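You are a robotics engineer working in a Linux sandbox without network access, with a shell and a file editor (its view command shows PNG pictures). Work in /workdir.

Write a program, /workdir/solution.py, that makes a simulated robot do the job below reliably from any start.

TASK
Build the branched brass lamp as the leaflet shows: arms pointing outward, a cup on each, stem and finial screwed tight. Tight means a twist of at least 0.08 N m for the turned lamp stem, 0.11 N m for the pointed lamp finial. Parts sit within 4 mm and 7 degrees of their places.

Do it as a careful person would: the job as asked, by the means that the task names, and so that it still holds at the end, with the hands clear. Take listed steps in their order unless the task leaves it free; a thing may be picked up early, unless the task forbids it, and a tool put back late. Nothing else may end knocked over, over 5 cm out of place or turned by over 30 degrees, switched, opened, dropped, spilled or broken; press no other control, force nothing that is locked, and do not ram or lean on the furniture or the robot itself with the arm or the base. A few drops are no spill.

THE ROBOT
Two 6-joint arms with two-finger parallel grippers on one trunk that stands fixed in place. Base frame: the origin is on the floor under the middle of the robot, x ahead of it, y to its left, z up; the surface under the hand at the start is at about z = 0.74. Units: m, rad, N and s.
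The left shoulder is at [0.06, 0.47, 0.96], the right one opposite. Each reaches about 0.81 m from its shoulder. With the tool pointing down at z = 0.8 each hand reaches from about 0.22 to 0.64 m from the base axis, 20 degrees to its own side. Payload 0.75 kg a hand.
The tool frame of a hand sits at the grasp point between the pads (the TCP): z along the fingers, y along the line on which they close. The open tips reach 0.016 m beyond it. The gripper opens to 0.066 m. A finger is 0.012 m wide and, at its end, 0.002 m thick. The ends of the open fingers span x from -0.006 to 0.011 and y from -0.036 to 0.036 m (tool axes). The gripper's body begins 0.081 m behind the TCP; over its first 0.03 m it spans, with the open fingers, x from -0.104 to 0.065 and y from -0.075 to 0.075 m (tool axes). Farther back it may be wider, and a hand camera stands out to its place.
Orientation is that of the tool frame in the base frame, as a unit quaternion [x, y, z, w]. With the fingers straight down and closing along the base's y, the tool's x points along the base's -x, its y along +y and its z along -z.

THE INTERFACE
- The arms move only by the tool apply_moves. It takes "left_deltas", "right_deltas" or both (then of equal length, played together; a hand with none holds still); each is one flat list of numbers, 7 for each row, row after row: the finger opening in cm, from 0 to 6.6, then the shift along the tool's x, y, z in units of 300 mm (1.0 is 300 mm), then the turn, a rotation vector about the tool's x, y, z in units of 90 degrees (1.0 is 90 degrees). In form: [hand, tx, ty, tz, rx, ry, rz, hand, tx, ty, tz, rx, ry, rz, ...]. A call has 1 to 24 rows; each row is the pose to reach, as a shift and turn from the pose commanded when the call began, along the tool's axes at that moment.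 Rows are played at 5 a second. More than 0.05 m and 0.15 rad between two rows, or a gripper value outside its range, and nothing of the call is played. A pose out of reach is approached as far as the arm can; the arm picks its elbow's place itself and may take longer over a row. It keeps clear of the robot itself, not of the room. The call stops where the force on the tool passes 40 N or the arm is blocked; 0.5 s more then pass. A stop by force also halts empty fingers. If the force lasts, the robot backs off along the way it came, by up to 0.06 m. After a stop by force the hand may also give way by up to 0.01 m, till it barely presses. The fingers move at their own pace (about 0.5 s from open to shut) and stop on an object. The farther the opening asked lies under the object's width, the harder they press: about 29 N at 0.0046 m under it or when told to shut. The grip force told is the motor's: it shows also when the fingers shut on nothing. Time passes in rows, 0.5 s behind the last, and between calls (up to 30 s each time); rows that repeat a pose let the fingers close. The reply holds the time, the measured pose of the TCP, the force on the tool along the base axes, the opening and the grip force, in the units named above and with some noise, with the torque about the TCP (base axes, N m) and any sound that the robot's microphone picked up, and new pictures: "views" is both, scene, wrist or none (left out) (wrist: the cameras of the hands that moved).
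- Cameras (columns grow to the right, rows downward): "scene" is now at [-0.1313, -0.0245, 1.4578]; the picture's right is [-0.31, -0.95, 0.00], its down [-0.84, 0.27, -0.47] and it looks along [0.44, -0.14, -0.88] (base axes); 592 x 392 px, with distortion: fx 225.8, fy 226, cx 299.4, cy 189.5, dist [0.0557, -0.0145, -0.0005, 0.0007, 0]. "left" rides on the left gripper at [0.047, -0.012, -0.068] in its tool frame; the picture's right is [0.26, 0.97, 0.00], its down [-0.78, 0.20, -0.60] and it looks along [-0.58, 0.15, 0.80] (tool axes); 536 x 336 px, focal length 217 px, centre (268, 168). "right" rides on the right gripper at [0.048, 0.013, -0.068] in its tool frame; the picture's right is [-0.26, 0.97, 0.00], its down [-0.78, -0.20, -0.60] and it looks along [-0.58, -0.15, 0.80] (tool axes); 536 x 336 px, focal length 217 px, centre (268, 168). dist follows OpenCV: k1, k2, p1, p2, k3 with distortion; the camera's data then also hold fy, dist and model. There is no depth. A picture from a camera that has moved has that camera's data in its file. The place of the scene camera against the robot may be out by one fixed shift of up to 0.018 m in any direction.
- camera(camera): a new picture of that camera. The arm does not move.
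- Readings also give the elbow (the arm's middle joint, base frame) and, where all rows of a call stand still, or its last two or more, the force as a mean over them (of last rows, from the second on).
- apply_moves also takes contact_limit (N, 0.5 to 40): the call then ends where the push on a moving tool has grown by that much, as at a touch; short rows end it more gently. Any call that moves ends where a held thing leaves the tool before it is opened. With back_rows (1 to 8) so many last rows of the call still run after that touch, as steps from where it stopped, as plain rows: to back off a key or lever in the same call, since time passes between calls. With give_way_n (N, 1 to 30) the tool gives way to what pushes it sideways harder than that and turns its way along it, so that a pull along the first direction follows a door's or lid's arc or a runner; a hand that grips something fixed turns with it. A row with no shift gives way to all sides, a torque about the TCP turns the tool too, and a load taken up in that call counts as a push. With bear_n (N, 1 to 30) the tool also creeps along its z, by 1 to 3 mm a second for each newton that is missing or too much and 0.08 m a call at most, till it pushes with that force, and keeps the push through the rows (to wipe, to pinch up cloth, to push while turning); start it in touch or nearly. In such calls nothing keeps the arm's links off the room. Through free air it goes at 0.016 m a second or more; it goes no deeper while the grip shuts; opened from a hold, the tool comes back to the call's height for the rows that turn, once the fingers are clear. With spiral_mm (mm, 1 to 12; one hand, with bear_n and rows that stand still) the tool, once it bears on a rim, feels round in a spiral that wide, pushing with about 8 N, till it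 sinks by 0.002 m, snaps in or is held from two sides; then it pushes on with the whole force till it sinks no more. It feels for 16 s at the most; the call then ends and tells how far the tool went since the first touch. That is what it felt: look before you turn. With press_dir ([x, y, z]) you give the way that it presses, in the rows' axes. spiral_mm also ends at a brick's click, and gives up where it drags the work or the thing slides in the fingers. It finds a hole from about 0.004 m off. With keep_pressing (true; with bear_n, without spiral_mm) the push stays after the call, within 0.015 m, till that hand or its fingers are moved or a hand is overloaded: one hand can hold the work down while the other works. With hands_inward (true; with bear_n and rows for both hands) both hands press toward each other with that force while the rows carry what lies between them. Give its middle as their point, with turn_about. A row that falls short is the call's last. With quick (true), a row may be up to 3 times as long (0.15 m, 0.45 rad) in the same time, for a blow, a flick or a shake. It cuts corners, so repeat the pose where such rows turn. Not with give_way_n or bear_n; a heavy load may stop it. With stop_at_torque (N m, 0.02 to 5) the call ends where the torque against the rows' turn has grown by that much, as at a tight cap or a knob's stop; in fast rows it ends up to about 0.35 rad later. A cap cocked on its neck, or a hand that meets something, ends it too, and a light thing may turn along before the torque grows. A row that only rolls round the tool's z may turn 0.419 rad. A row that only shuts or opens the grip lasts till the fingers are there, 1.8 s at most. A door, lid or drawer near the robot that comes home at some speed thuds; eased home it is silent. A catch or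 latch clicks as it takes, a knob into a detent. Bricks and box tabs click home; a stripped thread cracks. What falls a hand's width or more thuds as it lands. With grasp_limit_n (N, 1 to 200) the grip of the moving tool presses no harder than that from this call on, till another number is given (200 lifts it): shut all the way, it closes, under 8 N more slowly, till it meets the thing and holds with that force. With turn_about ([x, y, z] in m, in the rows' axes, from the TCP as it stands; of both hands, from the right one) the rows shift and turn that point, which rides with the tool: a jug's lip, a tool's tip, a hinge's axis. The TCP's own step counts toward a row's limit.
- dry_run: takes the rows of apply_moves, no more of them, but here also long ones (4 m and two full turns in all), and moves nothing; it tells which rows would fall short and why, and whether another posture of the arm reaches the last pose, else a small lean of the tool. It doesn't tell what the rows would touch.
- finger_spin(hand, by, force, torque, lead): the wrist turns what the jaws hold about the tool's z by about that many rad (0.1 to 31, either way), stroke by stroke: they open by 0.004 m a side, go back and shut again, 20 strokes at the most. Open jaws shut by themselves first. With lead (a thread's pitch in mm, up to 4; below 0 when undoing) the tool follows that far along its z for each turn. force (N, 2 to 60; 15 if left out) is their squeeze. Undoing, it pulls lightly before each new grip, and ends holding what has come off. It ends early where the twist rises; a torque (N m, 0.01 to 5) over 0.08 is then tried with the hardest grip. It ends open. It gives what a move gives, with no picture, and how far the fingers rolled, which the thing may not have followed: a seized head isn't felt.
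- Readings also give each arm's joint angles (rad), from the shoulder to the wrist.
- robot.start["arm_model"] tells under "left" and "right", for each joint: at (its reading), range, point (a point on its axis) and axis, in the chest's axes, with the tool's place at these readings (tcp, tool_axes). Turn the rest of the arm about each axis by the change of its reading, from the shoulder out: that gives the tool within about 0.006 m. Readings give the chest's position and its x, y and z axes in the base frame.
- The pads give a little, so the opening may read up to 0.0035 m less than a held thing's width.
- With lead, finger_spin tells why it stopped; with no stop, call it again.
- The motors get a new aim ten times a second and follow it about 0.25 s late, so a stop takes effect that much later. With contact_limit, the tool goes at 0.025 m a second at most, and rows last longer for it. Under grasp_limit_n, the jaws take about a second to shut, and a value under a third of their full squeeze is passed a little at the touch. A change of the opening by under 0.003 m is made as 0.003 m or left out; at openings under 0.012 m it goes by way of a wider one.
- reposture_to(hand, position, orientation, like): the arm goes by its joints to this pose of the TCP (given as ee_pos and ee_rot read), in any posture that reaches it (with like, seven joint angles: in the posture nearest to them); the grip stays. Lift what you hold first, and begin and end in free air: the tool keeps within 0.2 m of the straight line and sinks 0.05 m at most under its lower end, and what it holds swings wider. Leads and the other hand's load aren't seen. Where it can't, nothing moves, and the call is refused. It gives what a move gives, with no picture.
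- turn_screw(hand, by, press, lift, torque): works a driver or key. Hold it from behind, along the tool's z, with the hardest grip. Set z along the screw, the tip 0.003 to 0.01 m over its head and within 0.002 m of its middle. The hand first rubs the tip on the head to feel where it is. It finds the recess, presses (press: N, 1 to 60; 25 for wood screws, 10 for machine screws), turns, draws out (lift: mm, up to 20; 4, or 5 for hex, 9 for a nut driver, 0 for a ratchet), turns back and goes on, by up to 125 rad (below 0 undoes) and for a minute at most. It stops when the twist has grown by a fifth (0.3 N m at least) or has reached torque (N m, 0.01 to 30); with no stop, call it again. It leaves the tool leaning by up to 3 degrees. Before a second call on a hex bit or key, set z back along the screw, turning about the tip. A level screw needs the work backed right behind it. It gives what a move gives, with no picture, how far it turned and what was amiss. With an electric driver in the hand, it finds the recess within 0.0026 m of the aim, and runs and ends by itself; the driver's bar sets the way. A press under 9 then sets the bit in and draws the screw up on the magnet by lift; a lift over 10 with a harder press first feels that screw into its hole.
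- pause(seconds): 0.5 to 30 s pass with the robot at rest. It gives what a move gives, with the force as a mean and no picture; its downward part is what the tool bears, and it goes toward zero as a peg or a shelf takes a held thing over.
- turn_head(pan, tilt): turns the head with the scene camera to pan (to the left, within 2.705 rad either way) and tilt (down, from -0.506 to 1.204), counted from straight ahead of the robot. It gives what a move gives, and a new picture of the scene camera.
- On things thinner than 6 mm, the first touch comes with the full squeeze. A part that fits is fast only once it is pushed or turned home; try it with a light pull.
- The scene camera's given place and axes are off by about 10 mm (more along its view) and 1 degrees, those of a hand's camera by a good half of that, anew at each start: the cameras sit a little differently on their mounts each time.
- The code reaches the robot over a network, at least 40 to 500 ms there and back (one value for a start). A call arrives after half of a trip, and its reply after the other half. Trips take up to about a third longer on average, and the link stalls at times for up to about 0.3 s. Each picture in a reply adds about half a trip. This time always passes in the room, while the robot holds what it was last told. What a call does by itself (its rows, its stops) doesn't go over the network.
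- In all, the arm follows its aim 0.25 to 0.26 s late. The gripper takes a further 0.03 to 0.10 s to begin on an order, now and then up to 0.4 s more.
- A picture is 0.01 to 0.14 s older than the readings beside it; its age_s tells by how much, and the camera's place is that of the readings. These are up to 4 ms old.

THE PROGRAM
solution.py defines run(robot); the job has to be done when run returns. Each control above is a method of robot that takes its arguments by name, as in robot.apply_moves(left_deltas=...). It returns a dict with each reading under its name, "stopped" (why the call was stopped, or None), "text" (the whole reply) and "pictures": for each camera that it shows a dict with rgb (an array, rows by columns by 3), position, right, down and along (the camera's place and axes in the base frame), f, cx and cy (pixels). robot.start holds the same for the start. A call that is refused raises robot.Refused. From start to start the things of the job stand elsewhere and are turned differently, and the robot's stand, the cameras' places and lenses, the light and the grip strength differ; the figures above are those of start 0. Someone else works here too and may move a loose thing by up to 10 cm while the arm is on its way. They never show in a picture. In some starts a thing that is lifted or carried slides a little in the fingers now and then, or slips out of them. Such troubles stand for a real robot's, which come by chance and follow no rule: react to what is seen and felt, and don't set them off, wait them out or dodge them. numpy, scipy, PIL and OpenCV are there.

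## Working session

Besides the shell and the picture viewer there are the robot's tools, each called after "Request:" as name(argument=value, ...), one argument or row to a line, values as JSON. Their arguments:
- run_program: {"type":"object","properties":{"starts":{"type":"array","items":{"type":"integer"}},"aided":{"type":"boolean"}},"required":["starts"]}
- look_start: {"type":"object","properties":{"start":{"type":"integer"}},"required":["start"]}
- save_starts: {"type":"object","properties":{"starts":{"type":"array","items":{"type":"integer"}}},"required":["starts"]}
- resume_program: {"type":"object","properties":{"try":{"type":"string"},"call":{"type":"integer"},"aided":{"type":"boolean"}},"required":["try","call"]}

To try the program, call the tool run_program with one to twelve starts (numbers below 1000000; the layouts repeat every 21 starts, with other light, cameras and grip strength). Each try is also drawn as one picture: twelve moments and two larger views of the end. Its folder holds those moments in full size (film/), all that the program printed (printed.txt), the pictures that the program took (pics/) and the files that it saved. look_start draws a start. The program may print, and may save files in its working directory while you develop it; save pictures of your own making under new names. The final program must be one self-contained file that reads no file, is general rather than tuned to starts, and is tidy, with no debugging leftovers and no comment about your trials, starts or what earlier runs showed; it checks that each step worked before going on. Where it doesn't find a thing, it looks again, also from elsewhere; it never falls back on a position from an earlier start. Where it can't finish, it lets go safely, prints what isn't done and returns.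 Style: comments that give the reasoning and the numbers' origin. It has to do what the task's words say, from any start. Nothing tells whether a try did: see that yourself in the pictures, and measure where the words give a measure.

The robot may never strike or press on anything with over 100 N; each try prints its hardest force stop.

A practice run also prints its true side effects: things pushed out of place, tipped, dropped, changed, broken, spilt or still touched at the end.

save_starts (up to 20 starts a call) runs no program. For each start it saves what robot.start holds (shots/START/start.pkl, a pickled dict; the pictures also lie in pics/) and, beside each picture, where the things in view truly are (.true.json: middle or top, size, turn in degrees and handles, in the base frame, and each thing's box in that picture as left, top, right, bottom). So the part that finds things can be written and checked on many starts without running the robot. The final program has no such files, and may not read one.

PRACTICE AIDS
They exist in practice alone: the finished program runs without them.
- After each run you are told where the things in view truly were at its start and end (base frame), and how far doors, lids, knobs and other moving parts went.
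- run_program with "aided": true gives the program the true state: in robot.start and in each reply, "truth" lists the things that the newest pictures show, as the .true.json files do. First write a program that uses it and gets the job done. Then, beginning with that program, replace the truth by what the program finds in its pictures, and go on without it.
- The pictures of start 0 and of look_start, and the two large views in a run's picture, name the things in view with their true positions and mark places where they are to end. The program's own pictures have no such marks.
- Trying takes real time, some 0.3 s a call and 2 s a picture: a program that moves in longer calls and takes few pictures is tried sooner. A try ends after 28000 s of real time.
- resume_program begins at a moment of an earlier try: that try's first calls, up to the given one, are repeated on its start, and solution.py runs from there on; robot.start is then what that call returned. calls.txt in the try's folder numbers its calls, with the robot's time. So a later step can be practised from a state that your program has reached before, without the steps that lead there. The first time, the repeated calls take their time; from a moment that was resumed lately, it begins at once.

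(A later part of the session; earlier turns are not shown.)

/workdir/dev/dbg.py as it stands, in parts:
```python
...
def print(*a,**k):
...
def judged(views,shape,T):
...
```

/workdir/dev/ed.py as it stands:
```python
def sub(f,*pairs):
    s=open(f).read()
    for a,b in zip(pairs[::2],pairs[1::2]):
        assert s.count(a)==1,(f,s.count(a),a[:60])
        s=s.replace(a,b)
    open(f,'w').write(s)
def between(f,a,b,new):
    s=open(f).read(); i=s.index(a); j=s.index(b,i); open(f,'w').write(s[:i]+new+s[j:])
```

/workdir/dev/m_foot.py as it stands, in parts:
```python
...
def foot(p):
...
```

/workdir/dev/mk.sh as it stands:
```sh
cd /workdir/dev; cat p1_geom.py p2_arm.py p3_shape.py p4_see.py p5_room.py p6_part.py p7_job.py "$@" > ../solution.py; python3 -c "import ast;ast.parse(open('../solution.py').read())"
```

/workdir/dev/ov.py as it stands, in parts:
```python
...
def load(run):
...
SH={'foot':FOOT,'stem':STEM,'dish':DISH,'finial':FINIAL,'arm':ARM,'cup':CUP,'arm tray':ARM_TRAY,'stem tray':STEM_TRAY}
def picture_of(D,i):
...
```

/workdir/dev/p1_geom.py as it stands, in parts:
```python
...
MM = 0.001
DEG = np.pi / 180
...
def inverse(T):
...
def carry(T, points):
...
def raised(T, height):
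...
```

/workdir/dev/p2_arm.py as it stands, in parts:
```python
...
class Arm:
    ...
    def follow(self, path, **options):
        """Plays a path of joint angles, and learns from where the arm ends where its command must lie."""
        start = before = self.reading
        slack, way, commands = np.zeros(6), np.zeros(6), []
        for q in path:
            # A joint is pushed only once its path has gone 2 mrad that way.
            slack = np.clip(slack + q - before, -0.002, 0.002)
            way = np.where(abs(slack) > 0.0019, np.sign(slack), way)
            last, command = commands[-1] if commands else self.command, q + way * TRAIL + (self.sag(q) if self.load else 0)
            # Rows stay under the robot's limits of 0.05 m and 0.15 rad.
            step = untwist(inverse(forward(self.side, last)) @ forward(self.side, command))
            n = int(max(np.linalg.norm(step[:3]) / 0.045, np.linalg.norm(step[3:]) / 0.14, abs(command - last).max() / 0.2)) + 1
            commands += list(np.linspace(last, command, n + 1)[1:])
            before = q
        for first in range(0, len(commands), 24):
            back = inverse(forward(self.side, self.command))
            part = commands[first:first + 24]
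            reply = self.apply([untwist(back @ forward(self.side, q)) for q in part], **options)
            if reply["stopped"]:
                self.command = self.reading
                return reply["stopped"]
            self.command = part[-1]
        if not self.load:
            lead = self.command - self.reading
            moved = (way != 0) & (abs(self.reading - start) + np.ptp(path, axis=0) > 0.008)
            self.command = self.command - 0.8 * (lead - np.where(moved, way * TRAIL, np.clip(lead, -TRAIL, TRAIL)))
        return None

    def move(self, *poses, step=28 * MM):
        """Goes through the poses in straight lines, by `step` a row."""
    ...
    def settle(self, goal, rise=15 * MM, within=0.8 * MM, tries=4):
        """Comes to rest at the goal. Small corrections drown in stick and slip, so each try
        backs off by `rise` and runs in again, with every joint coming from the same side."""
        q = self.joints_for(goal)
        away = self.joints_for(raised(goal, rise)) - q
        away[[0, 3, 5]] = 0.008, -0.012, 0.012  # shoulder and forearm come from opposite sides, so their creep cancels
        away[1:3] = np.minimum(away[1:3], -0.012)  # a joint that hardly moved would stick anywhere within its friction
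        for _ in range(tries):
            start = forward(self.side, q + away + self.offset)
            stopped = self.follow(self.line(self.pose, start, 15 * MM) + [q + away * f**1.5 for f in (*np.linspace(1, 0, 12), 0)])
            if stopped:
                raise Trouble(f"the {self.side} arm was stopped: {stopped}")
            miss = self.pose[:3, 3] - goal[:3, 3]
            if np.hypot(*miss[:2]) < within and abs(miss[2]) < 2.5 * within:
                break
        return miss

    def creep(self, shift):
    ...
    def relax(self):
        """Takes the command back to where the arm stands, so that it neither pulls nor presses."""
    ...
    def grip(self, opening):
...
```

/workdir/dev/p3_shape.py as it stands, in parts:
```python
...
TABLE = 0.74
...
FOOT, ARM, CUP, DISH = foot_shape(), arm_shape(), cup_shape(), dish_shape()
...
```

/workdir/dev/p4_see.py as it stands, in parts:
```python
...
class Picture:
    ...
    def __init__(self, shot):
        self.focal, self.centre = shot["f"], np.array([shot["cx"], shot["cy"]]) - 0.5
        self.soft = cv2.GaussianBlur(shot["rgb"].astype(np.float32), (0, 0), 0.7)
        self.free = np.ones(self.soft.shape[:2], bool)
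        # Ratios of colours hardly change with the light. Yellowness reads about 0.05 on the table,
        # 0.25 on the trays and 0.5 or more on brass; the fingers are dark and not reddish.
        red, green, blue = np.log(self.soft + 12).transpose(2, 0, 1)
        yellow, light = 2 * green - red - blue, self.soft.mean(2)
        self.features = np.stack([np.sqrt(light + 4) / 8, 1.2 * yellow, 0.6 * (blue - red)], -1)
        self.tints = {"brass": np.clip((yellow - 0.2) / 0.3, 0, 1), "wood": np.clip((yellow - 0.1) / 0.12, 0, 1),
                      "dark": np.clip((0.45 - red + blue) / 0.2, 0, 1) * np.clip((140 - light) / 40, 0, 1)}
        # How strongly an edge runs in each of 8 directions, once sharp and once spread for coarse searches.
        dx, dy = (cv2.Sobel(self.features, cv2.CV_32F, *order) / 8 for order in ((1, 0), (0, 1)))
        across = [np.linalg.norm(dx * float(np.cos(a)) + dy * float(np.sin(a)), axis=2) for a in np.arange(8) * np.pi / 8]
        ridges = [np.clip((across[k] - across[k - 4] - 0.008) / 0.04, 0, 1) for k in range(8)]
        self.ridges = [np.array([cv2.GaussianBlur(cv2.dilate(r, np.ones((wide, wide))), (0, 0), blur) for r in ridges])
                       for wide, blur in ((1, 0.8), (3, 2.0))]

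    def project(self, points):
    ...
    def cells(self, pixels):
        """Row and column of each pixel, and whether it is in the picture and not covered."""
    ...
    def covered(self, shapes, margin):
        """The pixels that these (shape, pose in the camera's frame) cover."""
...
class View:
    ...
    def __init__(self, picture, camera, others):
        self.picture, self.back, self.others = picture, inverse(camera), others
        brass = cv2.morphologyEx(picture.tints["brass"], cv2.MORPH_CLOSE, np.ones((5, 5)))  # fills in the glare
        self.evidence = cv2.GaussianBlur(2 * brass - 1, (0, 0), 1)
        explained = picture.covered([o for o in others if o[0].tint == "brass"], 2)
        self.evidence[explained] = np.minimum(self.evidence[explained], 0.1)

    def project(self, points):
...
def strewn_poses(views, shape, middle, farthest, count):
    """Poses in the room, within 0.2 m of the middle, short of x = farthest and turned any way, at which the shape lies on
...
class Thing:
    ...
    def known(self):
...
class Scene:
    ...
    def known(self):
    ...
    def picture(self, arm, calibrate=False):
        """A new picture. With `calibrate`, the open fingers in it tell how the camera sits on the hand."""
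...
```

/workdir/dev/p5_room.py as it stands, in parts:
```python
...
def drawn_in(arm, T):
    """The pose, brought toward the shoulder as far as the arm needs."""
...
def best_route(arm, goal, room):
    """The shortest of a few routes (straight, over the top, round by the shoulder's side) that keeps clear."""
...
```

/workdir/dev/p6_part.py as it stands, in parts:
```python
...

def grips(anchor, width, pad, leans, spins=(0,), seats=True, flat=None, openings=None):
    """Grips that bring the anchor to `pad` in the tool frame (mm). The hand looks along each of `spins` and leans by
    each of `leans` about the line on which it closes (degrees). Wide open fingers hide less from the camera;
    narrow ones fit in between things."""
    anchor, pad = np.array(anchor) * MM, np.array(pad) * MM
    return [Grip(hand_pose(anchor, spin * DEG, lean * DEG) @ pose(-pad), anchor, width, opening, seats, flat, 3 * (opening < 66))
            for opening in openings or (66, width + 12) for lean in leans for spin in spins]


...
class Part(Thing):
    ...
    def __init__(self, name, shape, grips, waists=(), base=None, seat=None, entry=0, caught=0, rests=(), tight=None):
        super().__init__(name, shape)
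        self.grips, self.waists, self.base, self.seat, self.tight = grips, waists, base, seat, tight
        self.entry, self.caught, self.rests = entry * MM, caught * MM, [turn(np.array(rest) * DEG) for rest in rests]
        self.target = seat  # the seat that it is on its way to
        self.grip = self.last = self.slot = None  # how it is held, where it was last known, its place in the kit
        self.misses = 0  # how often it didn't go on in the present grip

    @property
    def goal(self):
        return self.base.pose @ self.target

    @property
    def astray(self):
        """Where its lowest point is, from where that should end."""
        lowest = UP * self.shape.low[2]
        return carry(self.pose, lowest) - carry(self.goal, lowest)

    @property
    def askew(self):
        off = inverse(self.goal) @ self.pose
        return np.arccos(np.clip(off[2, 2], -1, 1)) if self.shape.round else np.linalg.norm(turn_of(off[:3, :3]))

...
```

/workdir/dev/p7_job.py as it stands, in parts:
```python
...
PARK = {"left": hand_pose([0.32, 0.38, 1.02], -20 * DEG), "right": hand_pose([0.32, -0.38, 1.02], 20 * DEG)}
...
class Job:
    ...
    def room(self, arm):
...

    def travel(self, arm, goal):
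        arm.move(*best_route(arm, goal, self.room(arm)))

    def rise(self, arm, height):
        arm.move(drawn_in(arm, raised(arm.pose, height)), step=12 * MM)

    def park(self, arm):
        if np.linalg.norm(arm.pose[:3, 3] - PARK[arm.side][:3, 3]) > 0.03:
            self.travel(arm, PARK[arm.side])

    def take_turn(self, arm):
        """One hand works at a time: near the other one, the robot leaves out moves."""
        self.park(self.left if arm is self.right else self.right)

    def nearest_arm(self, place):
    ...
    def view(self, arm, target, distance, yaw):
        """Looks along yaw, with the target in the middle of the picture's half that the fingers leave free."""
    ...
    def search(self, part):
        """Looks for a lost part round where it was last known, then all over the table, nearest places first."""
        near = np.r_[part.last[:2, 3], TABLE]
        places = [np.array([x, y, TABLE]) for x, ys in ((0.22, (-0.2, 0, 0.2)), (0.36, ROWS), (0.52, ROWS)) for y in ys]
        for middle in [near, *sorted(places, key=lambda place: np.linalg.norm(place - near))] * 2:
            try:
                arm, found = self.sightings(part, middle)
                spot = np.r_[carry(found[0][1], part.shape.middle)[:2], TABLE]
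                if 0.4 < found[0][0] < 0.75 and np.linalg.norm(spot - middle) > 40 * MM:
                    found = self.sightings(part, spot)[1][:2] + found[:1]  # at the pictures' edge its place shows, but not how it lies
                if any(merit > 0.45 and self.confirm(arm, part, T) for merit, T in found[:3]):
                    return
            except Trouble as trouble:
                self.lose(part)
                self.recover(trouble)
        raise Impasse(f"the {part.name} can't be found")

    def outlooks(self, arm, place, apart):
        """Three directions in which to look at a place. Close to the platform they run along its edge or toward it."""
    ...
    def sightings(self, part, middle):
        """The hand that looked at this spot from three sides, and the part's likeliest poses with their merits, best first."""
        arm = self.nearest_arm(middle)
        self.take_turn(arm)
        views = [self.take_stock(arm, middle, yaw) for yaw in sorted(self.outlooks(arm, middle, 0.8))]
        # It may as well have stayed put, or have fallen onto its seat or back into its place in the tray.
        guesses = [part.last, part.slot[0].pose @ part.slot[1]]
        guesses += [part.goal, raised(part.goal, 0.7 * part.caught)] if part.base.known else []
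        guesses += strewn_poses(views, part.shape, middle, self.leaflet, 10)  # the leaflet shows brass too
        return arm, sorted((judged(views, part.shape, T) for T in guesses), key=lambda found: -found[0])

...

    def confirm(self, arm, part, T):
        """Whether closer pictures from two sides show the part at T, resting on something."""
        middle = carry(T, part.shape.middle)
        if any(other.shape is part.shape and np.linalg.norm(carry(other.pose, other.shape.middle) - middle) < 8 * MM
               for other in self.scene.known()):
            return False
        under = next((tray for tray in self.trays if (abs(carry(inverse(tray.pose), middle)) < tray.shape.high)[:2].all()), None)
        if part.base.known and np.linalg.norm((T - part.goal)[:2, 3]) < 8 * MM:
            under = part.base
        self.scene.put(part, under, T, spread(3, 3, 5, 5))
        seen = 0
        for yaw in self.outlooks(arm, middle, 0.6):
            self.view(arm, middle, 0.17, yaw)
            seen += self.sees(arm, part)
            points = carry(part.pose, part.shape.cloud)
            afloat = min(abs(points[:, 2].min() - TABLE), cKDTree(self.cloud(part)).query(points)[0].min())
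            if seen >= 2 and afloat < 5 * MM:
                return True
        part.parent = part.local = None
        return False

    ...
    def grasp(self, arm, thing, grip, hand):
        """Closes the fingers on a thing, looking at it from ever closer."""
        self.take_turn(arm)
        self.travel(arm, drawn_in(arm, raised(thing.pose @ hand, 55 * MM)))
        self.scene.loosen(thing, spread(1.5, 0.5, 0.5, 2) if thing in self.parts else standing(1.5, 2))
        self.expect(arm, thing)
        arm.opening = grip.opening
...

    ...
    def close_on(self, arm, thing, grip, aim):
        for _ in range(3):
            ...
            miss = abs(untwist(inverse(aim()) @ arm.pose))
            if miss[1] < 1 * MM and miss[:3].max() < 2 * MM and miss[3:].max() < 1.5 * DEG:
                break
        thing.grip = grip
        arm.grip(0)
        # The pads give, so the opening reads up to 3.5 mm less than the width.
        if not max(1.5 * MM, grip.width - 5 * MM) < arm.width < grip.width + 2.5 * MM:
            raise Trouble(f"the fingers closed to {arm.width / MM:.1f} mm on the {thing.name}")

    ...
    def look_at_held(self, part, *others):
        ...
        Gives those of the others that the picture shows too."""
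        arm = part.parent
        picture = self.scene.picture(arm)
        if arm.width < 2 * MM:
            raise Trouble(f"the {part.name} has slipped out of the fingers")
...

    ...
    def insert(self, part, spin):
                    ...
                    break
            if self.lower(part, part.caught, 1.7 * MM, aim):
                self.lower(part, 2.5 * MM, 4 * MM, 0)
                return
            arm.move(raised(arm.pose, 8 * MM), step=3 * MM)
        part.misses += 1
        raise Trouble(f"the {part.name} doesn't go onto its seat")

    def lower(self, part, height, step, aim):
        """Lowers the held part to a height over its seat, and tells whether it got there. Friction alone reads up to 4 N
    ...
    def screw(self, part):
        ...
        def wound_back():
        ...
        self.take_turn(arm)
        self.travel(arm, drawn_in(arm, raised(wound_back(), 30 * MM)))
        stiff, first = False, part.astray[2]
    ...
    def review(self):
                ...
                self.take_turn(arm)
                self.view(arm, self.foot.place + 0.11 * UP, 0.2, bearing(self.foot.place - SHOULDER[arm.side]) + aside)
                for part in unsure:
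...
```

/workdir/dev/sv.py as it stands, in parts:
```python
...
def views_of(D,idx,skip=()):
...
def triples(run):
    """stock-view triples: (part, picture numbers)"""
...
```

```bash
cd /workdir; python3 - <<'E'
import re,glob,numpy as np
# push at pictures, and depth at which inserts ended
F=[];ends=[]
for d in sorted(glob.glob('runs/03[5-8]*')):
    try: L=open(d+'/dbg.txt').read().split('\n')
    except: continue
    cur=None;last=None;nl=0;grip=None
    for l in L:
        m=re.search(r'F\[(.*?)\]',l)
        if m and ' pic' in l: F.append(float(m.group(1).split()[2]))
        if l.startswith('   plan') and 'grip' in l: grip=re.search(r'grip(\S+)',l).group(1)
        if l.startswith('=='):
            w=l.split()
            if w[2]=='lower': cur=' '.join(w[3:-1]); nl+=1; continue
            if cur and last: ends.append((d[5:],cur,grip,last)); 
            cur=None;last=None;nl=0
        if cur and f'check {cur} ok' in l and 'SEAT' in l:
            last=(last or [])+[float(re.search(r'SEAT\[(.*?)\]',l).group(1).split()[2])]
F=np.array(F); print(np.percentile(F,[1,10,50,90,97,99,99.7]),len(F),(F>12).sum())
for e in ends:
    if e[1].startswith(('arm','cup','dish')): print(e[0],e[1],e[2],e[3][-3:])
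E
```

```text
[-6.1    -3.3     0.3     2.5     3.4     7.1    11.3648] 3893 10
035_start3 arm 1 0 [3.2, 0.3, 1.4]
035_start3 arm 2 0 [5.8, 2.3, -0.8]
035_start3 arm 3 0 [2.9, -0.4, 0.3]
035_start3 cup 1 0 [3.2, -1.5, -0.1]
035_start3 cup 2 0 [5.3, 2.3, 0.0]
035_start3 cup 3 0 [6.1, 0.2, -0.3]
035_start3 dish 9 [5.3, 1.6, 2.8]
035_start4 arm 1 0 [2.4, 0.6, -0.3]
035_start4 arm 2 0 [4.0, 0.5, 0.8]
035_start6 arm 1 0 [5.5, 1.9, -2.5]
035_start6 arm 2 0 [6.5, 2.1, 0.5]
035_start6 arm 3 0 [5.2, 0.3, 0.4]
035_start6 cup 1 0 [4.1, 0.3, 0.2]
035_start6 cup 2 0 [5.4, 0.7, 0.1]
035_start6 cup 3 0 [2.6, -0.5, 0.2]
035_start6 dish 9 [5.1, 1.7, 1.9]
035_start7 arm 1 0 [5.3, 0.5, -2.1]
035_start7 arm 2 0 [3.4, 0.4, 1.4]
035_start7 arm 3 0 [4.3, -0.6, 0.2]
035_start7 cup 1 0 [5.6, -1.2, -0.5]
035_start7 cup 2 0 [5.2, 2.2, -0.3]
035_start7 cup 3 0 [4.4, 1.6, 0.3]
035_start7 dish 9 [5.2, 3.4, 2.3]
036_start10 arm 1 0 [3.8, -0.1, -1.3]
036_start10 arm 2 0 [3.9, -0.2, 0.5]
036_start10 arm 3 0 [4.8, 1.5, 0.7]
036_start10 cup 1 0 [5.8, 0.2, -1.2]
036_start10 cup 2 0 [5.2, 1.9, -0.1]
036_start10 cup 3 0 [4.9, 1.9, -1.4]
036_start10 dish 9 [2.4, 2.1, 2.6]
036_start11 arm 1 0 [2.6, 0.1, -0.5]
036_start8 arm 1 0 [7.2, 4.5, 0.3]
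036_start9 arm 1 0 [3.8, 0.6, -0.9]
036_start9 arm 2 0 [6.5, 2.1, 0.8]
036_start9 arm 3 0 [5.6, 1.9, 0.3]
036_start9 cup 1 0 [3.8, 0.5, -0.7]
036_start9 cup 2 0 [9.7, 9.0, 5.7]
036_start9 cup 2 0 [4.2, 1.5, 0.3]
036_start9 cup 3 0 [3.8, 1.1, -0.9]
036_start9 dish 11 [5.7, 2.2, 2.5]
037_start12 arm 1 30 [7.2, 2.0, 1.1]
037_start13 arm 1 29 [4.4, 1.6, -2.0]
037_start13 arm 2 28 [6.4, 1.7, -0.7]
037_start14 arm 1 26 [6.7, 2.5, -1.9]
037_start15 arm 1 29 [6.6, 2.0, -1.1]
037_start15 arm 2 33 [6.0, 1.6, -2.6]
038_start16 arm 1 30 [13.9, 10.0, -1.7]
038_start16 arm 1 29 [6.3, 0.9, 0.6]
038_start16 arm 2 0 [6.6, 2.3, 1.1]
038_start16 arm 3 30 [4.9, 0.8, -1.0]
038_start17 arm 1 34 [3.3, -0.2, -0.2]
038_start17 arm 2 28 [12.8, 11.4, 10.2]
038_start17 arm 2 28 [9.3, 8.9, 8.7]
038_start17 arm 2 28 [4.2, 0.7, -0.5]
038_start17 arm 3 37 [5.5, 0.2, -0.1]
038_start19 arm 1 30 [2.7, 0.2, 1.0]
038_start19 arm 1 0 [4.3, 0.1, 0.2]
038_start19 arm 2 30 [3.3, 0.1, 0.4]
038_start19 arm 3 28 [3.7, 0.8, 0.2]
038_start19 cup 1 0 [3.8, -1.5, 0.2]
038_start19 cup 2 5 [5.9, 1.8, -1.0]
038_start19 cup 3 7 [4.6, 2.0, -0.1]
038_start19 dish 9 [4.8, 0.5, 1.7]
```

```bash
cd /workdir/dev; cat > t10.py <<'E'
from sv import *
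for run in sys.argv[1].split(','):
    D=load(run); n=len(D['pics']); T=[];B=[];W=[]
    for i in range(8,n,max(1,n//25)):
        pic,p=picture_of(D,i); back=inverse(p['cam']); O=[(SH[k.rstrip(' 123')],back@U) for k,U in p['known'].items()]
        r,g,b=np.log(pic.soft+12).transpose(2,0,1); y=2*g-r-b
        # table pixels: rays that meet the table within the work area
        v,u=np.mgrid[:336,:536]; d=np.stack([(u-pic.centre[0])/pic.focal,(v-pic.centre[1])/pic.focal,np.ones_like(u)],-1)@p['cam'][:3,:3].T
        s=(TABLE-p['cam'][2,3])/np.minimum(d[...,2],-1e-3); X=p['cam'][:3,3]+d*s[...,None]
        area=(X[...,0]>.22)&(X[...,0]<.56)&(abs(X[...,1])<.45)&pic.free
        T.append(y[area&~pic.covered(O,8)])
        W.append(y[pic.free&pic.covered([o for o in O if o[0].tint=='wood'],0)&~pic.covered([o for o in O if o[0].tint=='brass'],6)])
        for k,U,ok in p['items']:
            sh=SH[k.rstrip(' 123')]
            if ok and sh.tint=='brass' and sh is not FOOT:
                c,f=pic.cells(pic.project(carry(U,sh.cloud)))
                if f.mean()>.5: B.append(y[c][f])
    T,B,W=map(np.concatenate,(T,B,W)); print(run,'table',np.percentile(T,[5,50,95,99]),'wood',np.percentile(W,[5,50,95]),'brass',np.percentile(B,[10,25,50,75]))
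E
python3 t10.py 38:16,38:17,38:18,38:19,37:12,37:13,37:14,37:15,36:8,36:9,36:10,36:11
```

```text
38:16 table [-0.06 -0.    0.05  0.22] wood [0.1  0.17 0.23] brass [0.2  0.31 0.4  0.47]
38:17 table [-0.05  0.    0.06  0.22] wood [0.07 0.18 0.23] brass [0.24 0.34 0.42 0.5 ]
38:18 table [-0.06  0.01  0.05  0.3 ] wood [0.11 0.18 0.23] brass [0.25 0.33 0.4  0.47]
38:19 table [-0.05  0.    0.06  0.34] wood [0.13 0.18 0.25] brass [0.2  0.32 0.39 0.47]
37:12 table [-0.02  0.02  0.06  0.21] wood [0.11 0.19 0.25] brass [0.1  0.27 0.41 0.47]
37:13 table [-0.04  0.02  0.06  0.17] wood [0.03 0.18 0.26] brass [0.24 0.37 0.45 0.51]
37:14 table [-0.08 -0.03  0.04  0.2 ] wood [0.09 0.15 0.22] brass [0.19 0.3  0.39 0.47]
37:15 table [-0.03  0.01  0.06  0.22] wood [0.11 0.19 0.24] brass [0.21 0.33 0.43 0.49]
36:8 table [-0.08 -0.02  0.03  0.33] wood [0.09 0.15 0.22] brass [0.22 0.3  0.37 0.43]
36:9 table [-0.07 -0.    0.04  0.21] wood [0.1  0.17 0.23] brass [0.21 0.33 0.4  0.47]
36:10 table [-0.06 -0.02  0.04  0.19] wood [0.11 0.17 0.24] brass [0.26 0.33 0.4  0.48]
36:11 table [-0.04  0.03  0.08  0.24] wood [0.14 0.2  0.28] brass [0.24 0.34 0.43 0.5 ]
```

```bash
cd /workdir/dev; (time python3 t9.py 38:16 8) > /tmp/b16.txt 2>&1 & 
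cd /workdir/dev; cat > t11.py <<'E'
from sv import *
# all stock triples of a run: best sightings, beside the true places of parts of that kind
KEY={'stem':'turned','dish':'dish','finial':'finial','arm':'curved','cup':'cup'}
for run in sys.argv[1].split(','):
  D=load(run)
  for part,idx in triples(run)[int(sys.argv[2]):int(sys.argv[3])]:
    V=views_of(D,idx); kind=part.rstrip(' 123'); shape=SH[kind]
    C=[inverse(v.back) for v in V]; d=[c[:3,:3]@np.array([0,-.33,1]) for c in C]; mid=np.mean([c[:3,3]+e*(TABLE-c[2,3])/e[2] for c,e in zip(C,d)],0)
    tr=[x for i in idx for x in D['log'][D['pics'][i]['call']-1][2].get('truth') or [] if KEY[kind] in x['name']]
    kn=[carry(T,shape.middle) for n,T in D['pics'][idx[-1]]['known'].items() if n.startswith(kind) and 'tray' not in n]
    tr=[x for x in tr if all(np.linalg.norm(k-x['centre'])>.015 for k in kn)]
    R=sorted([judged(V,shape,T) for T in strewn_poses(V,shape,mid,.62,10)],key=lambda r:-r[0])[:3]
    x=tr[-1] if tr else None
    def e(T): return f"{np.linalg.norm(carry(T,shape.middle)-x['centre'])*1e3:.0f}mm t{np.arccos(T[2,2])/DEG:.0f}" if x else '-'
    print(run,part,idx[0],f"off{np.linalg.norm((x['centre']-mid)[:2])*1e3:.0f} t{x['tilt']}" if x else 'none',*[f"| {m:.2f} {e(T)}" for m,T in R],flush=True)
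E
wait; (python3 t11.py 38:16,38:19 0 14 > /tmp/o1.txt & python3 t11.py 38:17,38:18 0 16 > /tmp/o2.txt; wait); cat /tmp/o1.txt /tmp/o2.txt
```

```text
38:16 stem 23 off67 t90 | 0.81 1mm t89 | 0.79 1mm t90 | 0.77 1mm t89
38:16 arm 1 58 off66 t37 | 0.84 3mm t37 | 0.83 3mm t37 | 0.72 3mm t62
38:16 arm 1 78 off55 t71 | 0.82 2mm t72 | 0.81 2mm t71 | 0.77 1mm t70
38:16 arm 2 104 off41 t16 | 0.86 4mm t17 | 0.85 4mm t17 | 0.84 4mm t17
38:16 arm 2 112 off32 t15 | 0.86 2mm t16 | 0.82 3mm t16 | 0.65 5mm t128
38:16 arm 2 120 off30 t16 | 0.85 2mm t16 | 0.82 3mm t17 | 0.82 3mm t17
38:16 arm 3 143 off54 t102 | 0.88 1mm t104 | 0.87 2mm t104 | 0.65 2mm t2
38:16 cup 1 178 off40 t45 | 0.74 3mm t50 | 0.74 3mm t48 | 0.68 2mm t50
38:16 cup 1 186 off13 t45 | 0.71 6mm t60 | 0.71 5mm t58 | 0.70 6mm t50
38:16 cup 1 194 off12 t45 | 0.75 4mm t49 | 0.73 4mm t46 | 0.68 4mm t44
38:16 cup 1 202 off13 t45 | 0.69 3mm t47 | 0.68 4mm t51 | 0.65 3mm t59
38:16 cup 1 210 off12 t45 | 0.73 4mm t45 | 0.72 4mm t46 | 0.66 5mm t62
38:16 cup 1 219 off13 t45 | 0.82 4mm t46 | 0.65 4mm t67 | 0.63 5mm t61
38:19 stem 21 off131 t90 | 0.75 5mm t92 | 0.73 5mm t92 | 0.72 5mm t90
38:19 stem 24 off4 t90 | 0.75 4mm t91 | 0.73 4mm t91 | 0.72 4mm t91
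38:19 arm 1 60 off80 t69 | 0.40 83mm t88 | 0.38 92mm t130 | 0.38 7mm t166
38:19 arm 1 63 off81 t69 | 0.81 4mm t69 | 0.79 4mm t69 | 0.57 12mm t47
38:19 arm 1 70 off31 t67 | 0.76 2mm t67 | 0.46 14mm t161 | 0.46 9mm t168
38:19 arm 1 73 off81 t67 | 0.73 5mm t67 | 0.71 4mm t67 | 0.70 3mm t66
38:19 arm 2 111 off42 t21 | 0.84 4mm t21 | 0.83 4mm t21 | 0.83 4mm t21
38:19 arm 2 125 off27 t79 | 0.78 2mm t79 | 0.65 2mm t77 | 0.63 12mm t166
38:19 arm 3 154 off38 t11 | 0.88 2mm t12 | 0.88 3mm t12 | 0.88 3mm t12
38:19 cup 1 178 off77 t63 | 0.83 78mm t63 | 0.81 79mm t63 | 0.79 80mm t63
38:19 cup 1 186 off78 t63 | 0.71 78mm t4 | 0.65 81mm t141 | 0.64 82mm t141
38:19 cup 2 205 off22 t63 | 0.80 5mm t62 | 0.79 3mm t62 | 0.78 7mm t62
38:19 cup 2 217 off40 t0 | 0.63 16mm t70 | 0.62 13mm t68 | 0.62 13mm t69
38:19 cup 2 220 off14 t0 | 0.75 10mm t29 | 0.70 13mm t53 | 0.69 13mm t54
38:17 stem 27 off64 t90 | 0.90 6mm t92 | 0.90 6mm t92 | 0.89 7mm t92
38:17 arm 1 66 off29 t84 | 0.96 4mm t84 | 0.95 4mm t83 | 0.95 4mm t83
38:17 arm 2 95 off173 t65 | 0.77 6mm t66 | 0.74 3mm t66 | 0.66 3mm t61
38:17 arm 2 109 off57 t83 | 0.82 3mm t83 | 0.80 3mm t83 | 0.78 3mm t82
38:17 arm 2 129 off70 t73 | 0.88 3mm t73 | 0.84 3mm t70 | 0.83 2mm t62
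38:17 arm 2 168 off56 t88 | 0.82 3mm t87 | 0.74 3mm t87 | 0.71 5mm t62
38:17 arm 3 200 off133 t165 | 0.89 6mm t163 | 0.84 5mm t164 | 0.84 8mm t165
38:17 arm 3 206 off35 t170 | 0.98 6mm t170 | 0.97 6mm t170 | 0.95 6mm t170
38:17 arm 3 215 off43 t83 | 0.84 6mm t80 | 0.81 6mm t83 | 0.81 5mm t78
38:17 arm 3 228 off40 t83 | 0.86 8mm t84 | 0.85 8mm t83 | 0.77 6mm t82
38:17 cup 1 253 off198 t180 | 0.52 3mm t179 | 0.49 8mm t178 | 0.42 16mm t179
38:17 cup 1 256 off9 t180 | 0.49 231mm t144 | 0.48 223mm t89 | 0.44 228mm t38
38:17 cup 1 268 off275 t180
38:17 cup 1 271 off148 t180 | 0.56 4mm t178 | 0.54 9mm t59 | 0.54 8mm t49
38:17 cup 1 274 off3 t180 | 0.47 222mm t90 | 0.45 222mm t89 | 0.41 219mm t40
38:17 cup 1 288 off18 t63 | 0.76 2mm t62 | 0.75 2mm t62 | 0.75 3mm t62
38:18 stem 28 off873 t90
38:18 stem 31 off849 t90
38:18 stem 34 off858 t90
38:18 stem 37 off1041 t90
38:18 stem 40 off1040 t90 | 0.39 1559mm t101 | 0.38 1555mm t82 | 0.36 1537mm t79
38:18 stem 43 off664 t90
38:18 stem 46 off945 t90
38:18 stem 49 off693 t90
38:18 stem 52 off1114 t90
38:18 stem 55 off1136 t90
38:18 stem 58 off1225 t90
38:18 stem 61 off797 t90
38:18 stem 64 off978 t90
38:18 stem 70 off1290 t90
38:18 stem 73 off545 t90
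38:18 stem 76 off674 t90
```

```bash
cd /workdir/dev; python3 - <<'E'
from ed import *
sub('p4_see.py',
'''        # Ratios of colours hardly change with the light. Yellowness reads about 0.05 on the table,
        # 0.25 on the trays and 0.5 or more on brass; the fingers are dark and not reddish.
        red, green, blue = np.log(self.soft + 12).transpose(2, 0, 1)
        yellow, light = 2 * green - red - blue, self.soft.mean(2)
''','''        # Ratios of colours hardly change with the light. Yellowness reads under 0.08 on the table,
        # 0.1 to 0.25 on the trays and 0.3 to 0.5 on brass; the fingers are dark and not reddish.
        red, green, blue = np.log(self.soft + 12).transpose(2, 0, 1)
        yellow = self.yellow = 2 * green - red - blue
        light = self.soft.mean(2)
''',
'''        brass = cv2.morphologyEx(picture.tints["brass"], cv2.MORPH_CLOSE, np.ones((5, 5)))  # fills in the glare
        self.evidence = cv2.GaussianBlur(2 * brass - 1, (0, 0), 1)
''','''        yellow = cv2.morphologyEx(picture.yellow, cv2.MORPH_CLOSE, np.ones((5, 5)))  # fills in the glare
        halfway = np.where(picture.covered([o for o in others if o[0].tint == "wood"], 4), 0.3, 0.24)
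        self.evidence = cv2.GaussianBlur(np.clip((yellow - halfway) / 0.11, -1, 1), (0, 0), 1)
''')
E
cat lib.py | head -12; sh mk.sh; (python3 t11.py 38:16,38:19 0 14 > /tmp/o1.txt & python3 t11.py 38:17 0 16 > /tmp/o2.txt; wait); cat /tmp/o1.txt /tmp/o2.txt
```

```text
import pickle,sys,time,glob,json
from mont import mont
exec(''.join(open(f'/workdir/dev/{p}.py').read() for p in('p1_geom','p2_arm','p3_shape','p4_see','p5_room','p6_part','p7_job')))
np.set_printoptions(precision=2,suppress=True,linewidth=170)
def draw(picture,items,size=None,pad=12,mask=True,scale=1.0):
    im=np.clip(picture.soft[...,::-1],0,255).astype(np.uint8); uv=[];col=[]
    for k,(shape,T) in enumerate(items):
        o=Outline(picture,shape,T,[it for j,it in enumerate(items) if j!=k]); uv.append(o.pixels); col+=[(255,255,0) if r else (255,0,128) for r in o.rim]
    uv=np.concatenate(uv); lo=np.zeros(2,int)
    if mask: im[(cv2.dilate(picture.free.astype(np.uint8),np.ones((3,3)))>0)&~picture.free]=(0,255,0)
    if size and len(uv):
        lo=np.maximum(uv.min(0).astype(int)-pad,0); hi=uv.max(0).astype(int)+pad; im=im[lo[1]:hi[1],lo[0]:hi[0]]; scale=size/max(im.shape[:2])
38:16 stem 23 off67 t90 | 0.93 1mm t89 | 0.91 1mm t92 | 0.90 1mm t90
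38:16 arm 1 58 off66 t37 | 0.92 2mm t37 | 0.92 3mm t37 | 0.87 3mm t57
38:16 arm 1 78 off55 t71 | 0.90 2mm t72 | 0.90 2mm t72 | 0.90 1mm t72
38:16 arm 2 104 off41 t16 | 0.93 4mm t17 | 0.92 4mm t16 | 0.89 4mm t17
38:16 arm 2 112 off32 t15 | 0.94 2mm t16 | 0.93 2mm t16 | 0.92 2mm t15
38:16 arm 2 120 off30 t16 | 0.97 3mm t17 | 0.92 2mm t17 | 0.91 3mm t17
38:16 arm 3 143 off54 t102 | 1.00 1mm t103 | 0.99 1mm t104 | 0.98 1mm t103
38:16 cup 1 178 off40 t45 | 0.93 2mm t44 | 0.76 2mm t49 | 0.76 5mm t50
38:16 cup 1 186 off13 t45 | 0.78 5mm t63 | 0.77 4mm t64 | 0.74 4mm t55
38:16 cup 1 194 off12 t45 | 0.89 4mm t45 | 0.81 4mm t46 | 0.78 4mm t44
38:16 cup 1 202 off13 t45 | 0.80 4mm t46 | 0.77 5mm t63 | 0.76 3mm t46
38:16 cup 1 210 off12 t45 | 0.85 6mm t44 | 0.82 4mm t45 | 0.76 3mm t47
38:16 cup 1 219 off13 t45 | 0.81 6mm t45 | 0.78 4mm t48 | 0.76 4mm t51
38:19 stem 21 off131 t90 | 0.83 5mm t90 | 0.82 5mm t91 | 0.74 7mm t79
38:19 stem 24 off4 t90 | 0.86 4mm t91 | 0.86 4mm t92 | 0.85 4mm t91
38:19 arm 1 60 off80 t69 | 0.43 72mm t75 | 0.43 96mm t142 | 0.43 87mm t98
38:19 arm 1 63 off81 t69 | 0.85 4mm t69 | 0.83 4mm t70 | 0.69 4mm t50
38:19 arm 1 70 off31 t67 | 0.84 3mm t67 | 0.57 84mm t90 | 0.56 87mm t106
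38:19 arm 1 73 off81 t67 | 0.76 2mm t66 | 0.73 3mm t66 | 0.60 4mm t58
38:19 arm 2 111 off42 t21 | 0.91 4mm t21 | 0.91 4mm t21 | 0.65 11mm t150
38:19 arm 2 125 off27 t79 | 0.85 2mm t79 | 0.84 2mm t79 | 0.65 26mm t81
38:19 arm 3 154 off38 t11 | 0.93 2mm t12 | 0.93 3mm t12 | 0.64 13mm t160
38:19 cup 1 178 off77 t63 | 0.91 79mm t63 | 0.91 79mm t63 | 0.88 79mm t63
38:19 cup 1 186 off78 t63 | 0.83 77mm t9 | 0.78 77mm t7 | 0.77 78mm t9
38:19 cup 2 205 off22 t63 | 0.90 3mm t62 | 0.90 6mm t63 | 0.89 3mm t62
38:19 cup 2 217 off40 t0 | 0.81 3mm t5 | 0.77 13mm t67 | 0.76 11mm t139
38:19 cup 2 220 off14 t0 | 0.96 3mm t5 | 0.84 13mm t54 | 0.82 13mm t53
38:17 stem 27 off64 t90 | 0.98 6mm t92 | 0.98 7mm t92 | 0.96 6mm t92
38:17 arm 1 66 off29 t84 | 1.01 4mm t84 | 0.99 4mm t84 | 0.98 4mm t83
38:17 arm 2 95 off173 t65 | 0.80 3mm t67 | 0.77 6mm t67 | 0.67 8mm t64
38:17 arm 2 109 off57 t83 | 0.90 3mm t82 | 0.89 3mm t84 | 0.88 3mm t82
38:17 arm 2 129 off70 t73 | 0.97 3mm t74 | 0.96 3mm t70 | 0.80 3mm t80
38:17 arm 2 168 off56 t88 | 0.87 3mm t87 | 0.85 4mm t88 | 0.85 3mm t88
38:17 arm 3 200 off133 t165 | 0.97 6mm t163 | 0.96 5mm t164 | 0.88 6mm t164
38:17 arm 3 206 off35 t170 | 1.03 6mm t170 | 1.02 6mm t170 | 1.01 6mm t170
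38:17 arm 3 215 off43 t83 | 0.95 6mm t81 | 0.94 6mm t79 | 0.90 6mm t86
38:17 arm 3 228 off40 t83 | 0.98 8mm t84 | 0.96 8mm t84 | 0.80 8mm t72
38:17 cup 1 253 off198 t180 | 0.62 15mm t51 | 0.61 15mm t64 | 0.61 7mm t177
38:17 cup 1 256 off9 t180 | 0.87 3mm t180 | 0.66 11mm t38 | 0.62 8mm t41
38:17 cup 1 268 off275 t180 | 0.28 445mm t99 | 0.27 465mm t59 | 0.23 454mm t68
38:17 cup 1 271 off148 t180 | 0.76 5mm t179 | 0.74 3mm t178 | 0.67 10mm t61
38:17 cup 1 274 off3 t180 | 0.92 4mm t179 | 0.68 8mm t35 | 0.66 8mm t41
38:17 cup 1 288 off18 t63 | 0.96 3mm t62 | 0.96 3mm t62 | 0.96 3mm t62
```

```bash
cd /workdir/dev; python3 - <<'E'
from ed import *
sub('p7_job.py',
'''    def travel(self, arm, goal):
        arm.move(*best_route(arm, goal, self.room(arm)))
''','''    def travel(self, arm, goal):
        """One hand works at a time: near the other one, the robot leaves out moves."""
        self.park(self.left if arm is self.right else self.right)
        arm.move(*best_route(arm, goal, self.room(arm)))
''',
'''            self.travel(arm, PARK[arm.side])

    def take_turn(self, arm):
        """One hand works at a time: near the other one, the robot leaves out moves."""
        self.park(self.left if arm is self.right else self.right)
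''','''            arm.move(*best_route(arm, PARK[arm.side], self.room(arm)))
''',
'''                arm, found = self.sightings(part, middle)
''','''                found = self.sightings(part, middle)
''',
'''                if 0.4 < found[0][0] < 0.75 and np.linalg.norm(spot - middle) > 40 * MM:
                    found = self.sightings(part, spot)[1][:2] + found[:1]  # at the pictures' edge its place shows, but not how it lies
                if any(merit > 0.45 and self.confirm(arm, part, T) for merit, T in found[:3]):
''','''                if 0.45 < found[0][0] < 0.85 and np.linalg.norm(spot - middle) > 40 * MM:
                    found = self.sightings(part, spot)[:2] + found[:1]  # at the pictures' edge its place shows, but not how it lies
                if any(merit > 0.5 and self.confirm(part, T) for merit, T in found[:3]):
''',
'''        """The hand that looked at this spot from three sides, and the part's likeliest poses with their merits, best first."""
        arm = self.nearest_arm(middle)
        self.take_turn(arm)
''','''        """Looks at this spot from three sides, and gives the part's likeliest poses with their merits, best first.
        The true pose has a merit of 0.75 to 1, and one that merely lies on other brass about 0.45."""
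        arm = self.nearest_arm(middle)
''',
'''        return arm, sorted((judged''','''        return sorted((judged''',
'''    def confirm(self, arm, part, T):
        """Whether closer pictures from two sides show the part at T, resting on something."""
        middle = carry(T, part.shape.middle)
        if any(other.shape is part.shape and np.linalg.norm(carry(other.pose, other.shape.middle) - middle) < 8 * MM
               for other in self.scene.known()):
            return False
''','''    def confirm(self, part, T):
        """Whether closer pictures from two sides show the part at T, resting on something."""
        middle = carry(T, part.shape.middle)
        twins = [carry(other.pose, other.shape.middle) for other in self.scene.known() if other.shape is part.shape]
        if middle[0] > self.leaflet or any(np.linalg.norm(twin - middle) < 8 * MM for twin in twins):
            return False
''',
'''        seen = 0
        for yaw in self.outlooks(arm, middle, 0.6):''','''        arm, seen = self.nearest_arm(middle), 0
        for yaw in self.outlooks(arm, middle, 0.6):''',
'''        self.take_turn(arm)
        self.park(arm)
        self.scene.picture(arm, calibrate=True)''','''        self.travel(arm, PARK[arm.side])
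        self.scene.picture(arm, calibrate=True)''',
'''        self.take_turn(arm)
        self.travel(arm, drawn_in(arm, raised(thing.pose @ hand, 55 * MM)))''','''        self.travel(arm, drawn_in(arm, raised(thing.pose @ hand, 55 * MM)))''',
'''        arm = part.parent
        self.take_turn(arm)
''','''        arm = part.parent
''',
'''        self.take_turn(arm)
        self.travel(arm, drawn_in(arm, raised(wound_back(), 30 * MM)))''','''        self.travel(arm, drawn_in(arm, raised(wound_back(), 30 * MM)))''',
'''                self.take_turn(arm)
                self.view(arm, self.foot.place + 0.11''','''                self.view(arm, self.foot.place + 0.11''',
'''                self.lower(part, 2.5 * MM, 4 * MM, 0)
                return
            arm.move(raised(arm.pose, 8 * MM), step=3 * MM)
''','''                self.lower(part, 2.5 * MM, 4 * MM, 0)
                # A part that jams less than about halfway down is askew, and might tip out when let go.
                if part.tight or part.astray[2] < 0.4 * part.caught + 2 * MM:
                    return
            arm.move(raised(arm.pose, max(8 * MM, part.entry + 3 * MM - part.astray[2])), step=3 * MM)
''',
'''            if miss[1] < 1 * MM and miss[:3].max() < 2 * MM and miss[3:].max() < 1.5 * DEG:
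                break
''','''            if miss[1] < 1 * MM and miss[:3].max() < 2 * MM and miss[3:].max() < 1.5 * DEG:
                break
            if arm.blocked:
                arm.relax()
                break
''')
sub('p2_arm.py',
'''    @property
    def twist(self):''','''    @property
    def blocked(self):
        """Whether the tool bears on something: in free air the upward reading stays under about 7 N."""
        return self.push > 12

    @property
    def twist(self):''',
'''        if not self.load:
            lead''','''        if not self.load and not self.blocked:
            lead''',
'''            if np.hypot(*miss[:2]) < within and abs(miss[2]) < 2.5 * within:
                break
        return miss
''','''            if np.hypot(*miss[:2]) < within and abs(miss[2]) < 2.5 * within or self.blocked:
                break
''')
sub('p6_part.py',
'''def grips(anchor, width, pad, leans, spins=(0,), seats=True, flat=None, openings=None):''','''def grips(anchor, width, pad, leans, spins=(0,), seats=True, flat=None, openings=None, cost=0):''',
'''seats, flat, 3 * (opening < 66))''','''seats, flat, cost + 3 * (opening < 66))''')
E
grep -n "take_turn\|= arm.settle\|settle(" p*.py dbg.py e18.py; sh ev.sh ../runs/038_start17 | cut -c1-420;  sh ev.sh ../runs/038_start16 | cut -c1-420; cat sc.py t3.py
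```

```text
p2_arm.py:154:    def settle(self, goal, rise=15 * MM, within=0.8 * MM, tries=4):
p4_see.py:409:    def unsettle(self):
p7_job.py:341:            arm.settle(aim())
p7_job.py:490:            arm.settle(raised(end @ inverse(part.local), 1 * MM), within=3 * MM, tries=2)
p7_job.py:521:                arm.settle(pose(aim) @ over(part.entry + 3 * MM), rise=9 * MM, within=0.7 * MM, tries=3)
p7_job.py:625:        self.scene.unsettle()
 slide#25 slide#43 !the foot wasn't where it was expected slide#53 slide#68 {right cost1 grip0 1/0 S}
DROP stem at [525.5 -219. 862.9] search#99 {right cost99 grip30 31/60 T tilt0} {left cost2 grip0 3/0 S} screw#161 {left cost11 grip0 0/0 S} ( #230 apply_moves heard: thud)
DROP arm 1 at [475. 249.8 970.8] search#234 {left cost107 grip[64. 0. 18.] 15/9 T tilt90} {right cost66 grip34 26/57 S} {left cost6 grip0 0/0 S} ( #316 apply_moves heard: thud, thud)
DROP arm 2 at [268.7 108.1 889.3] search#320 {left cost74 grip[64. 0. 18.] 30/35 T tilt16} {left cost12 grip0 15/0 S} ( #365 apply_moves heard: thud)
DROP arm 2 at [355.3 4.3 891.4] search#369 {right cost74 grip28 47/35 S} !the arm 2 wasn't where it was expected search#421 {left cost64 grip28 37/35 S} !the arm 2 wasn't where it was expected search#517 {right cost104 grip[30. 0. 8.] 0/7 T tilt90} !the right hand has no free way to [0.4 -0. 0.8] !the right hand has no free way to [0.4 -0. 0.8] !the right hand has no free way to [0.4 -0. 0.8] {left cost95 grip[64. 0.
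DROP arm 3 at [374.5 113.6 866.1] search#624 {left cost334 grip[30. 0. 8.] 45/49 T tilt90} ( #640 apply_moves stopped in row 9 (left hand): the force on) !the left arm was stopped: stopped in row 9 (left search#643 {left cost540 grip[48. 0. -0.] 0/27 T tilt150} !the arm 3 wasn't where it was expected search#672 {right cost89 grip[64. 0. 18.] 45/41 T tilt16} {right cost14 grip0 15/0 S}
DROP arm 3 at [301. -79.3 817.2] search#722 {right cost86 grip37 18/65 S} {left cost3 grip0 1/1 S} ( #787 apply_moves heard: thud, thud | stops so far: 1, the h)
DROP cup 1 at [281.3 153.2 935.3] search#791 {right cost197 grip31 45/45 T tilt90} {right cost57 grip8 55/29 S} !the cup 1 wasn't where it was expected search#881 {right cost38 grip5 42/21 S} ( #907 apply_moves heard: thud | stops so far: 1, the hardest)
DROP cup 1 at [296.1 -331.1 850.3] search#911 {right cost219 grip23 57/13 T tilt63} !the cup 1 wasn't where it was expected search#1016 NONE !no hand can take the cup 1 as it lies search#1028 {right cost308 grip[0. 0. 8.] 65/10 T tilt63} !the cup 1 wasn't where it was expected search#1067 {right cost173 grip29 52/13 T tilt63} !the cup 1 wasn't where it was expected
 slide#29 slide#43 {right cost1 grip0 0/0 S}
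DROP stem at [378.4 -138.3 815.9] search#77 {right cost70 grip20 30/60 T tilt0} {left cost7 grip2 4/6 S} screw#131 {left cost11 grip0 1/0 S} ( #197 apply_moves heard: thud)
DROP arm 1 at [475.4 220.1 961.4] search#201 {left cost98 grip30 15/43 spare} {right cost9 grip0 6/0 S} !the arm 1 wasn't where it was expected search#255 {right cost223 grip[64. 0. 18.] 0/20 T tilt90} !the right hand has no free way to [0.4 -0.2 0.8] {right cost68 grip29 48/35 S} {left cost6 grip0 0/0 S}
DROP arm 2 at [469.1 161.3 821.] search#334 {left cost18 grip0 17/0 S} ( #355 apply_moves heard: thud)
DROP arm 2 at [294.1 161.9 909.] search#359 {left cost13 grip0 14/0 S} ( #379 apply_moves stopped in row 6 (left hand): the held thi) !the left arm was stopped: stopped in row 6 (left search#382 {left cost15 grip0 17/0 S} {left cost10 grip0 0/0 S}
DROP arm 3 at [404.8 92.3 866.3] search#447 {left cost109 grip[30. 0. 8.] 0/19 T tilt90} {left cost73 grip30 41/43 S} {left cost6 grip1 6/5 S}
DROP cup 1 at [402.8 211.6 825.2] search#545 {left cost29 grip5 26/18 S} !the cup 1 wasn't where it was expected search#566 {left cost29 grip5 27/18 S} !the cup 1 wasn't where it was expected search#589 {left cost29 grip5 26/19 S} !the cup 1 wasn't where it was expected search#612 {left cost29 grip5 26/18 S} !the cup 1 wasn't where it was expected search#632 {left cost28 grip5 25/18 S} !the cup 1 wasn't where it was 
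from ov import *
def scene_of(run,i,D=None):
    """Job with the things as known at picture i (plus those checked in it)"""
    D=D or load(run); p=D['pics'][i]; j=Job(FakeRobot(D['start'])); z=spread(0,0,0,0); K=dict(p['known'])
    for t in j.scene.things:
        if t.name in K:
            par=None
            if t in j.parts:
                if t.base.known and np.linalg.norm(K[t.name][:3,3]-t.goal[:3,3])<.005: par=t.base; j.done.append(t)
                else: par=next((tr for tr in j.trays if (abs(carry(inverse(tr.pose),carry(K[t.name],t.shape.middle)))<tr.shape.high)[:2].all()),None)
            j.scene.put(t,par,K[t.name],z)
    j.leaflet=.67
    return j
def chain(j,part,n=5):
    txt=''; t=time.time(); ok=False
    for k in range(n):
        tk=j.takings(part,part.pose,j.ways(part)); r=j.plan(part,tk)
        if not r: txt+=f' NONE of {len(tk)}'; break
        c,arm,g,hand,end,seat=r; ln=lambda H:round(np.arccos(min(1,-H[2,2]))/DEG)
        txt+=f" [{len(tk)}] {arm.side[0]} c{c:.0f} g{part.grips.index(g) if g in part.grips else (g.anchor*1e3).round()} {ln(part.pose@hand)}/{ln(end@hand)}>{'T%.0f'%(np.arccos(np.clip(end[2,2],-1,1))/DEG) if seat is None else 'S' if seat is part.seat else 'spare'}"
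        if seat is None and part.shape is ARM and abs(end[2,1])>.3 and abs(end[2,1])<.8:
            R=turn_z(yaw_of(end))@turn([np.sign(end[2,1])*90*DEG,0,0]); end=pose(np.r_[carry(end,ARM.middle)[:2]-R[:2]@ARM.middle,TABLE-(ARM.cloud@R[2]).min()],R)
        j.scene.put(part,None,end,spread(0,0,0,0))
        if seat is part.seat: ok=True; break
    return ok,txt+f' {time.time()-t:.1f}s'
if __name__=='__main__':
    for a in sys.argv[1:]:
        run,i,name=a.split(','); j=scene_of(run,int(i)); part=next(p for p in j.parts if p.name==name); print(a,*chain(j,part))
from ov import *
D=load('29:4'); rng=np.random.default_rng(int(sys.argv[3]) if len(sys.argv)>3 else 0)
def setup(name):
    j=Job(FakeRobot(D['start'])); S=j.scene; z=spread(0,0,0,0)
    S.put(j.foot,None,SITE@upright([0,0,0],-10*DEG*(name!='stem')),z)
    S.put(j.arm_tray,None,upright([.47,.22,TABLE],3*DEG),z); S.put(j.stem_tray,None,upright([rng.uniform(.485,.54),rng.uniform(-.42,-.23),TABLE],rng.normal()*.1),z)
    j.leaflet=.67; on=True
    for p in j.parts:
        if p.name==name: part=p; on=False; continue
        if on: S.put(p,p.base,p.goal,z); j.done.append(p)
        else: S.put(p,p.slot[0],p.slot[0].pose@p.slot[1],z)
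    return j,part
name=sys.argv[1]; ok=0; N=int(sys.argv[2])
for it in range(N):
    j,part=setup(name); cloud=j.cloud(part); tray=part.slot[0]
    from scipy.spatial import cKDTree; tree=cKDTree(cloud)
    while True:
        a=(tray.pose@part.slot[1])[:2,3]; f=rng.random()**2; xy=a+(SITE[:2,3]-a)*f+rng.normal(size=2)*.04
        R={'arm':turn([rng.choice([-1,1])*84*DEG,0,0]),'cup':turn([0,rng.choice([0,63,63,180])*DEG,0]),'dish':np.eye(3)}.get(name.rstrip(' 123'),turn([0,90*DEG,0]))
        R=turn_z(rng.uniform(0,7))@R; T=pose(np.r_[xy-R[:2]@part.shape.middle,TABLE-(part.shape.cloud@R[2]).min()],R); par=None
        for t in j.trays:
            if (abs(carry(inverse(t.pose),np.r_[xy,0]))<t.shape.high)[:2].all(): T=raised(T,5*MM); par=t
        P=carry(T,part.shape.cloud); P=P[P[:,2]>T[2,3]+(part.shape.cloud@R[2]).min()+3.5*MM]
        if tree.query(P)[0].min()>3*MM and np.hypot(*(xy-SITE[:2,3]))>.085 and xy[0]>.23: break
    j.scene.put(part,par,T,spread(0,0,0,0)); txt=f"{xy*1e3//1} tilt{np.degrees(np.arccos(R[2,2])):.0f} {'tray' if par else ''}:"; t=time.time()
    for k in range(5):
        r=j.plan(part,j.takings(part,part.pose,j.ways(part)))
        if not r:
            if part.parent in j.trays:
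                tr=part.parent; way=np.array([0.41,-SENSE[j.trays[tr].side]*0.3,TABLE])-tr.place
                if np.linalg.norm(way)>.03: j.scene.put(tr,None,pose(unit(way)*.06)@tr.pose,spread(0,0,0,0)); txt+=' draw'; continue
            txt+=' NONE'; break
        c,arm,g,hand,end,seat=r; ln=lambda H:round(np.arccos(min(1,-H[2,2]))/DEG)
        txt+=f" {arm.side[0]} c{c:.0f} g{part.grips.index(g) if g in part.grips else (g.anchor*1e3).round()} {ln(part.pose@hand)}/{ln(end@hand)}>{'T' if seat is None else 'S' if seat is part.seat else 'spare'}"
        j.scene.put(part,None,end,spread(0,0,0,0))
        if seat is part.seat: ok+=1; break
    print(txt,f'{time.time()-t:.1f}s')
print(name,ok,'of',N)
```

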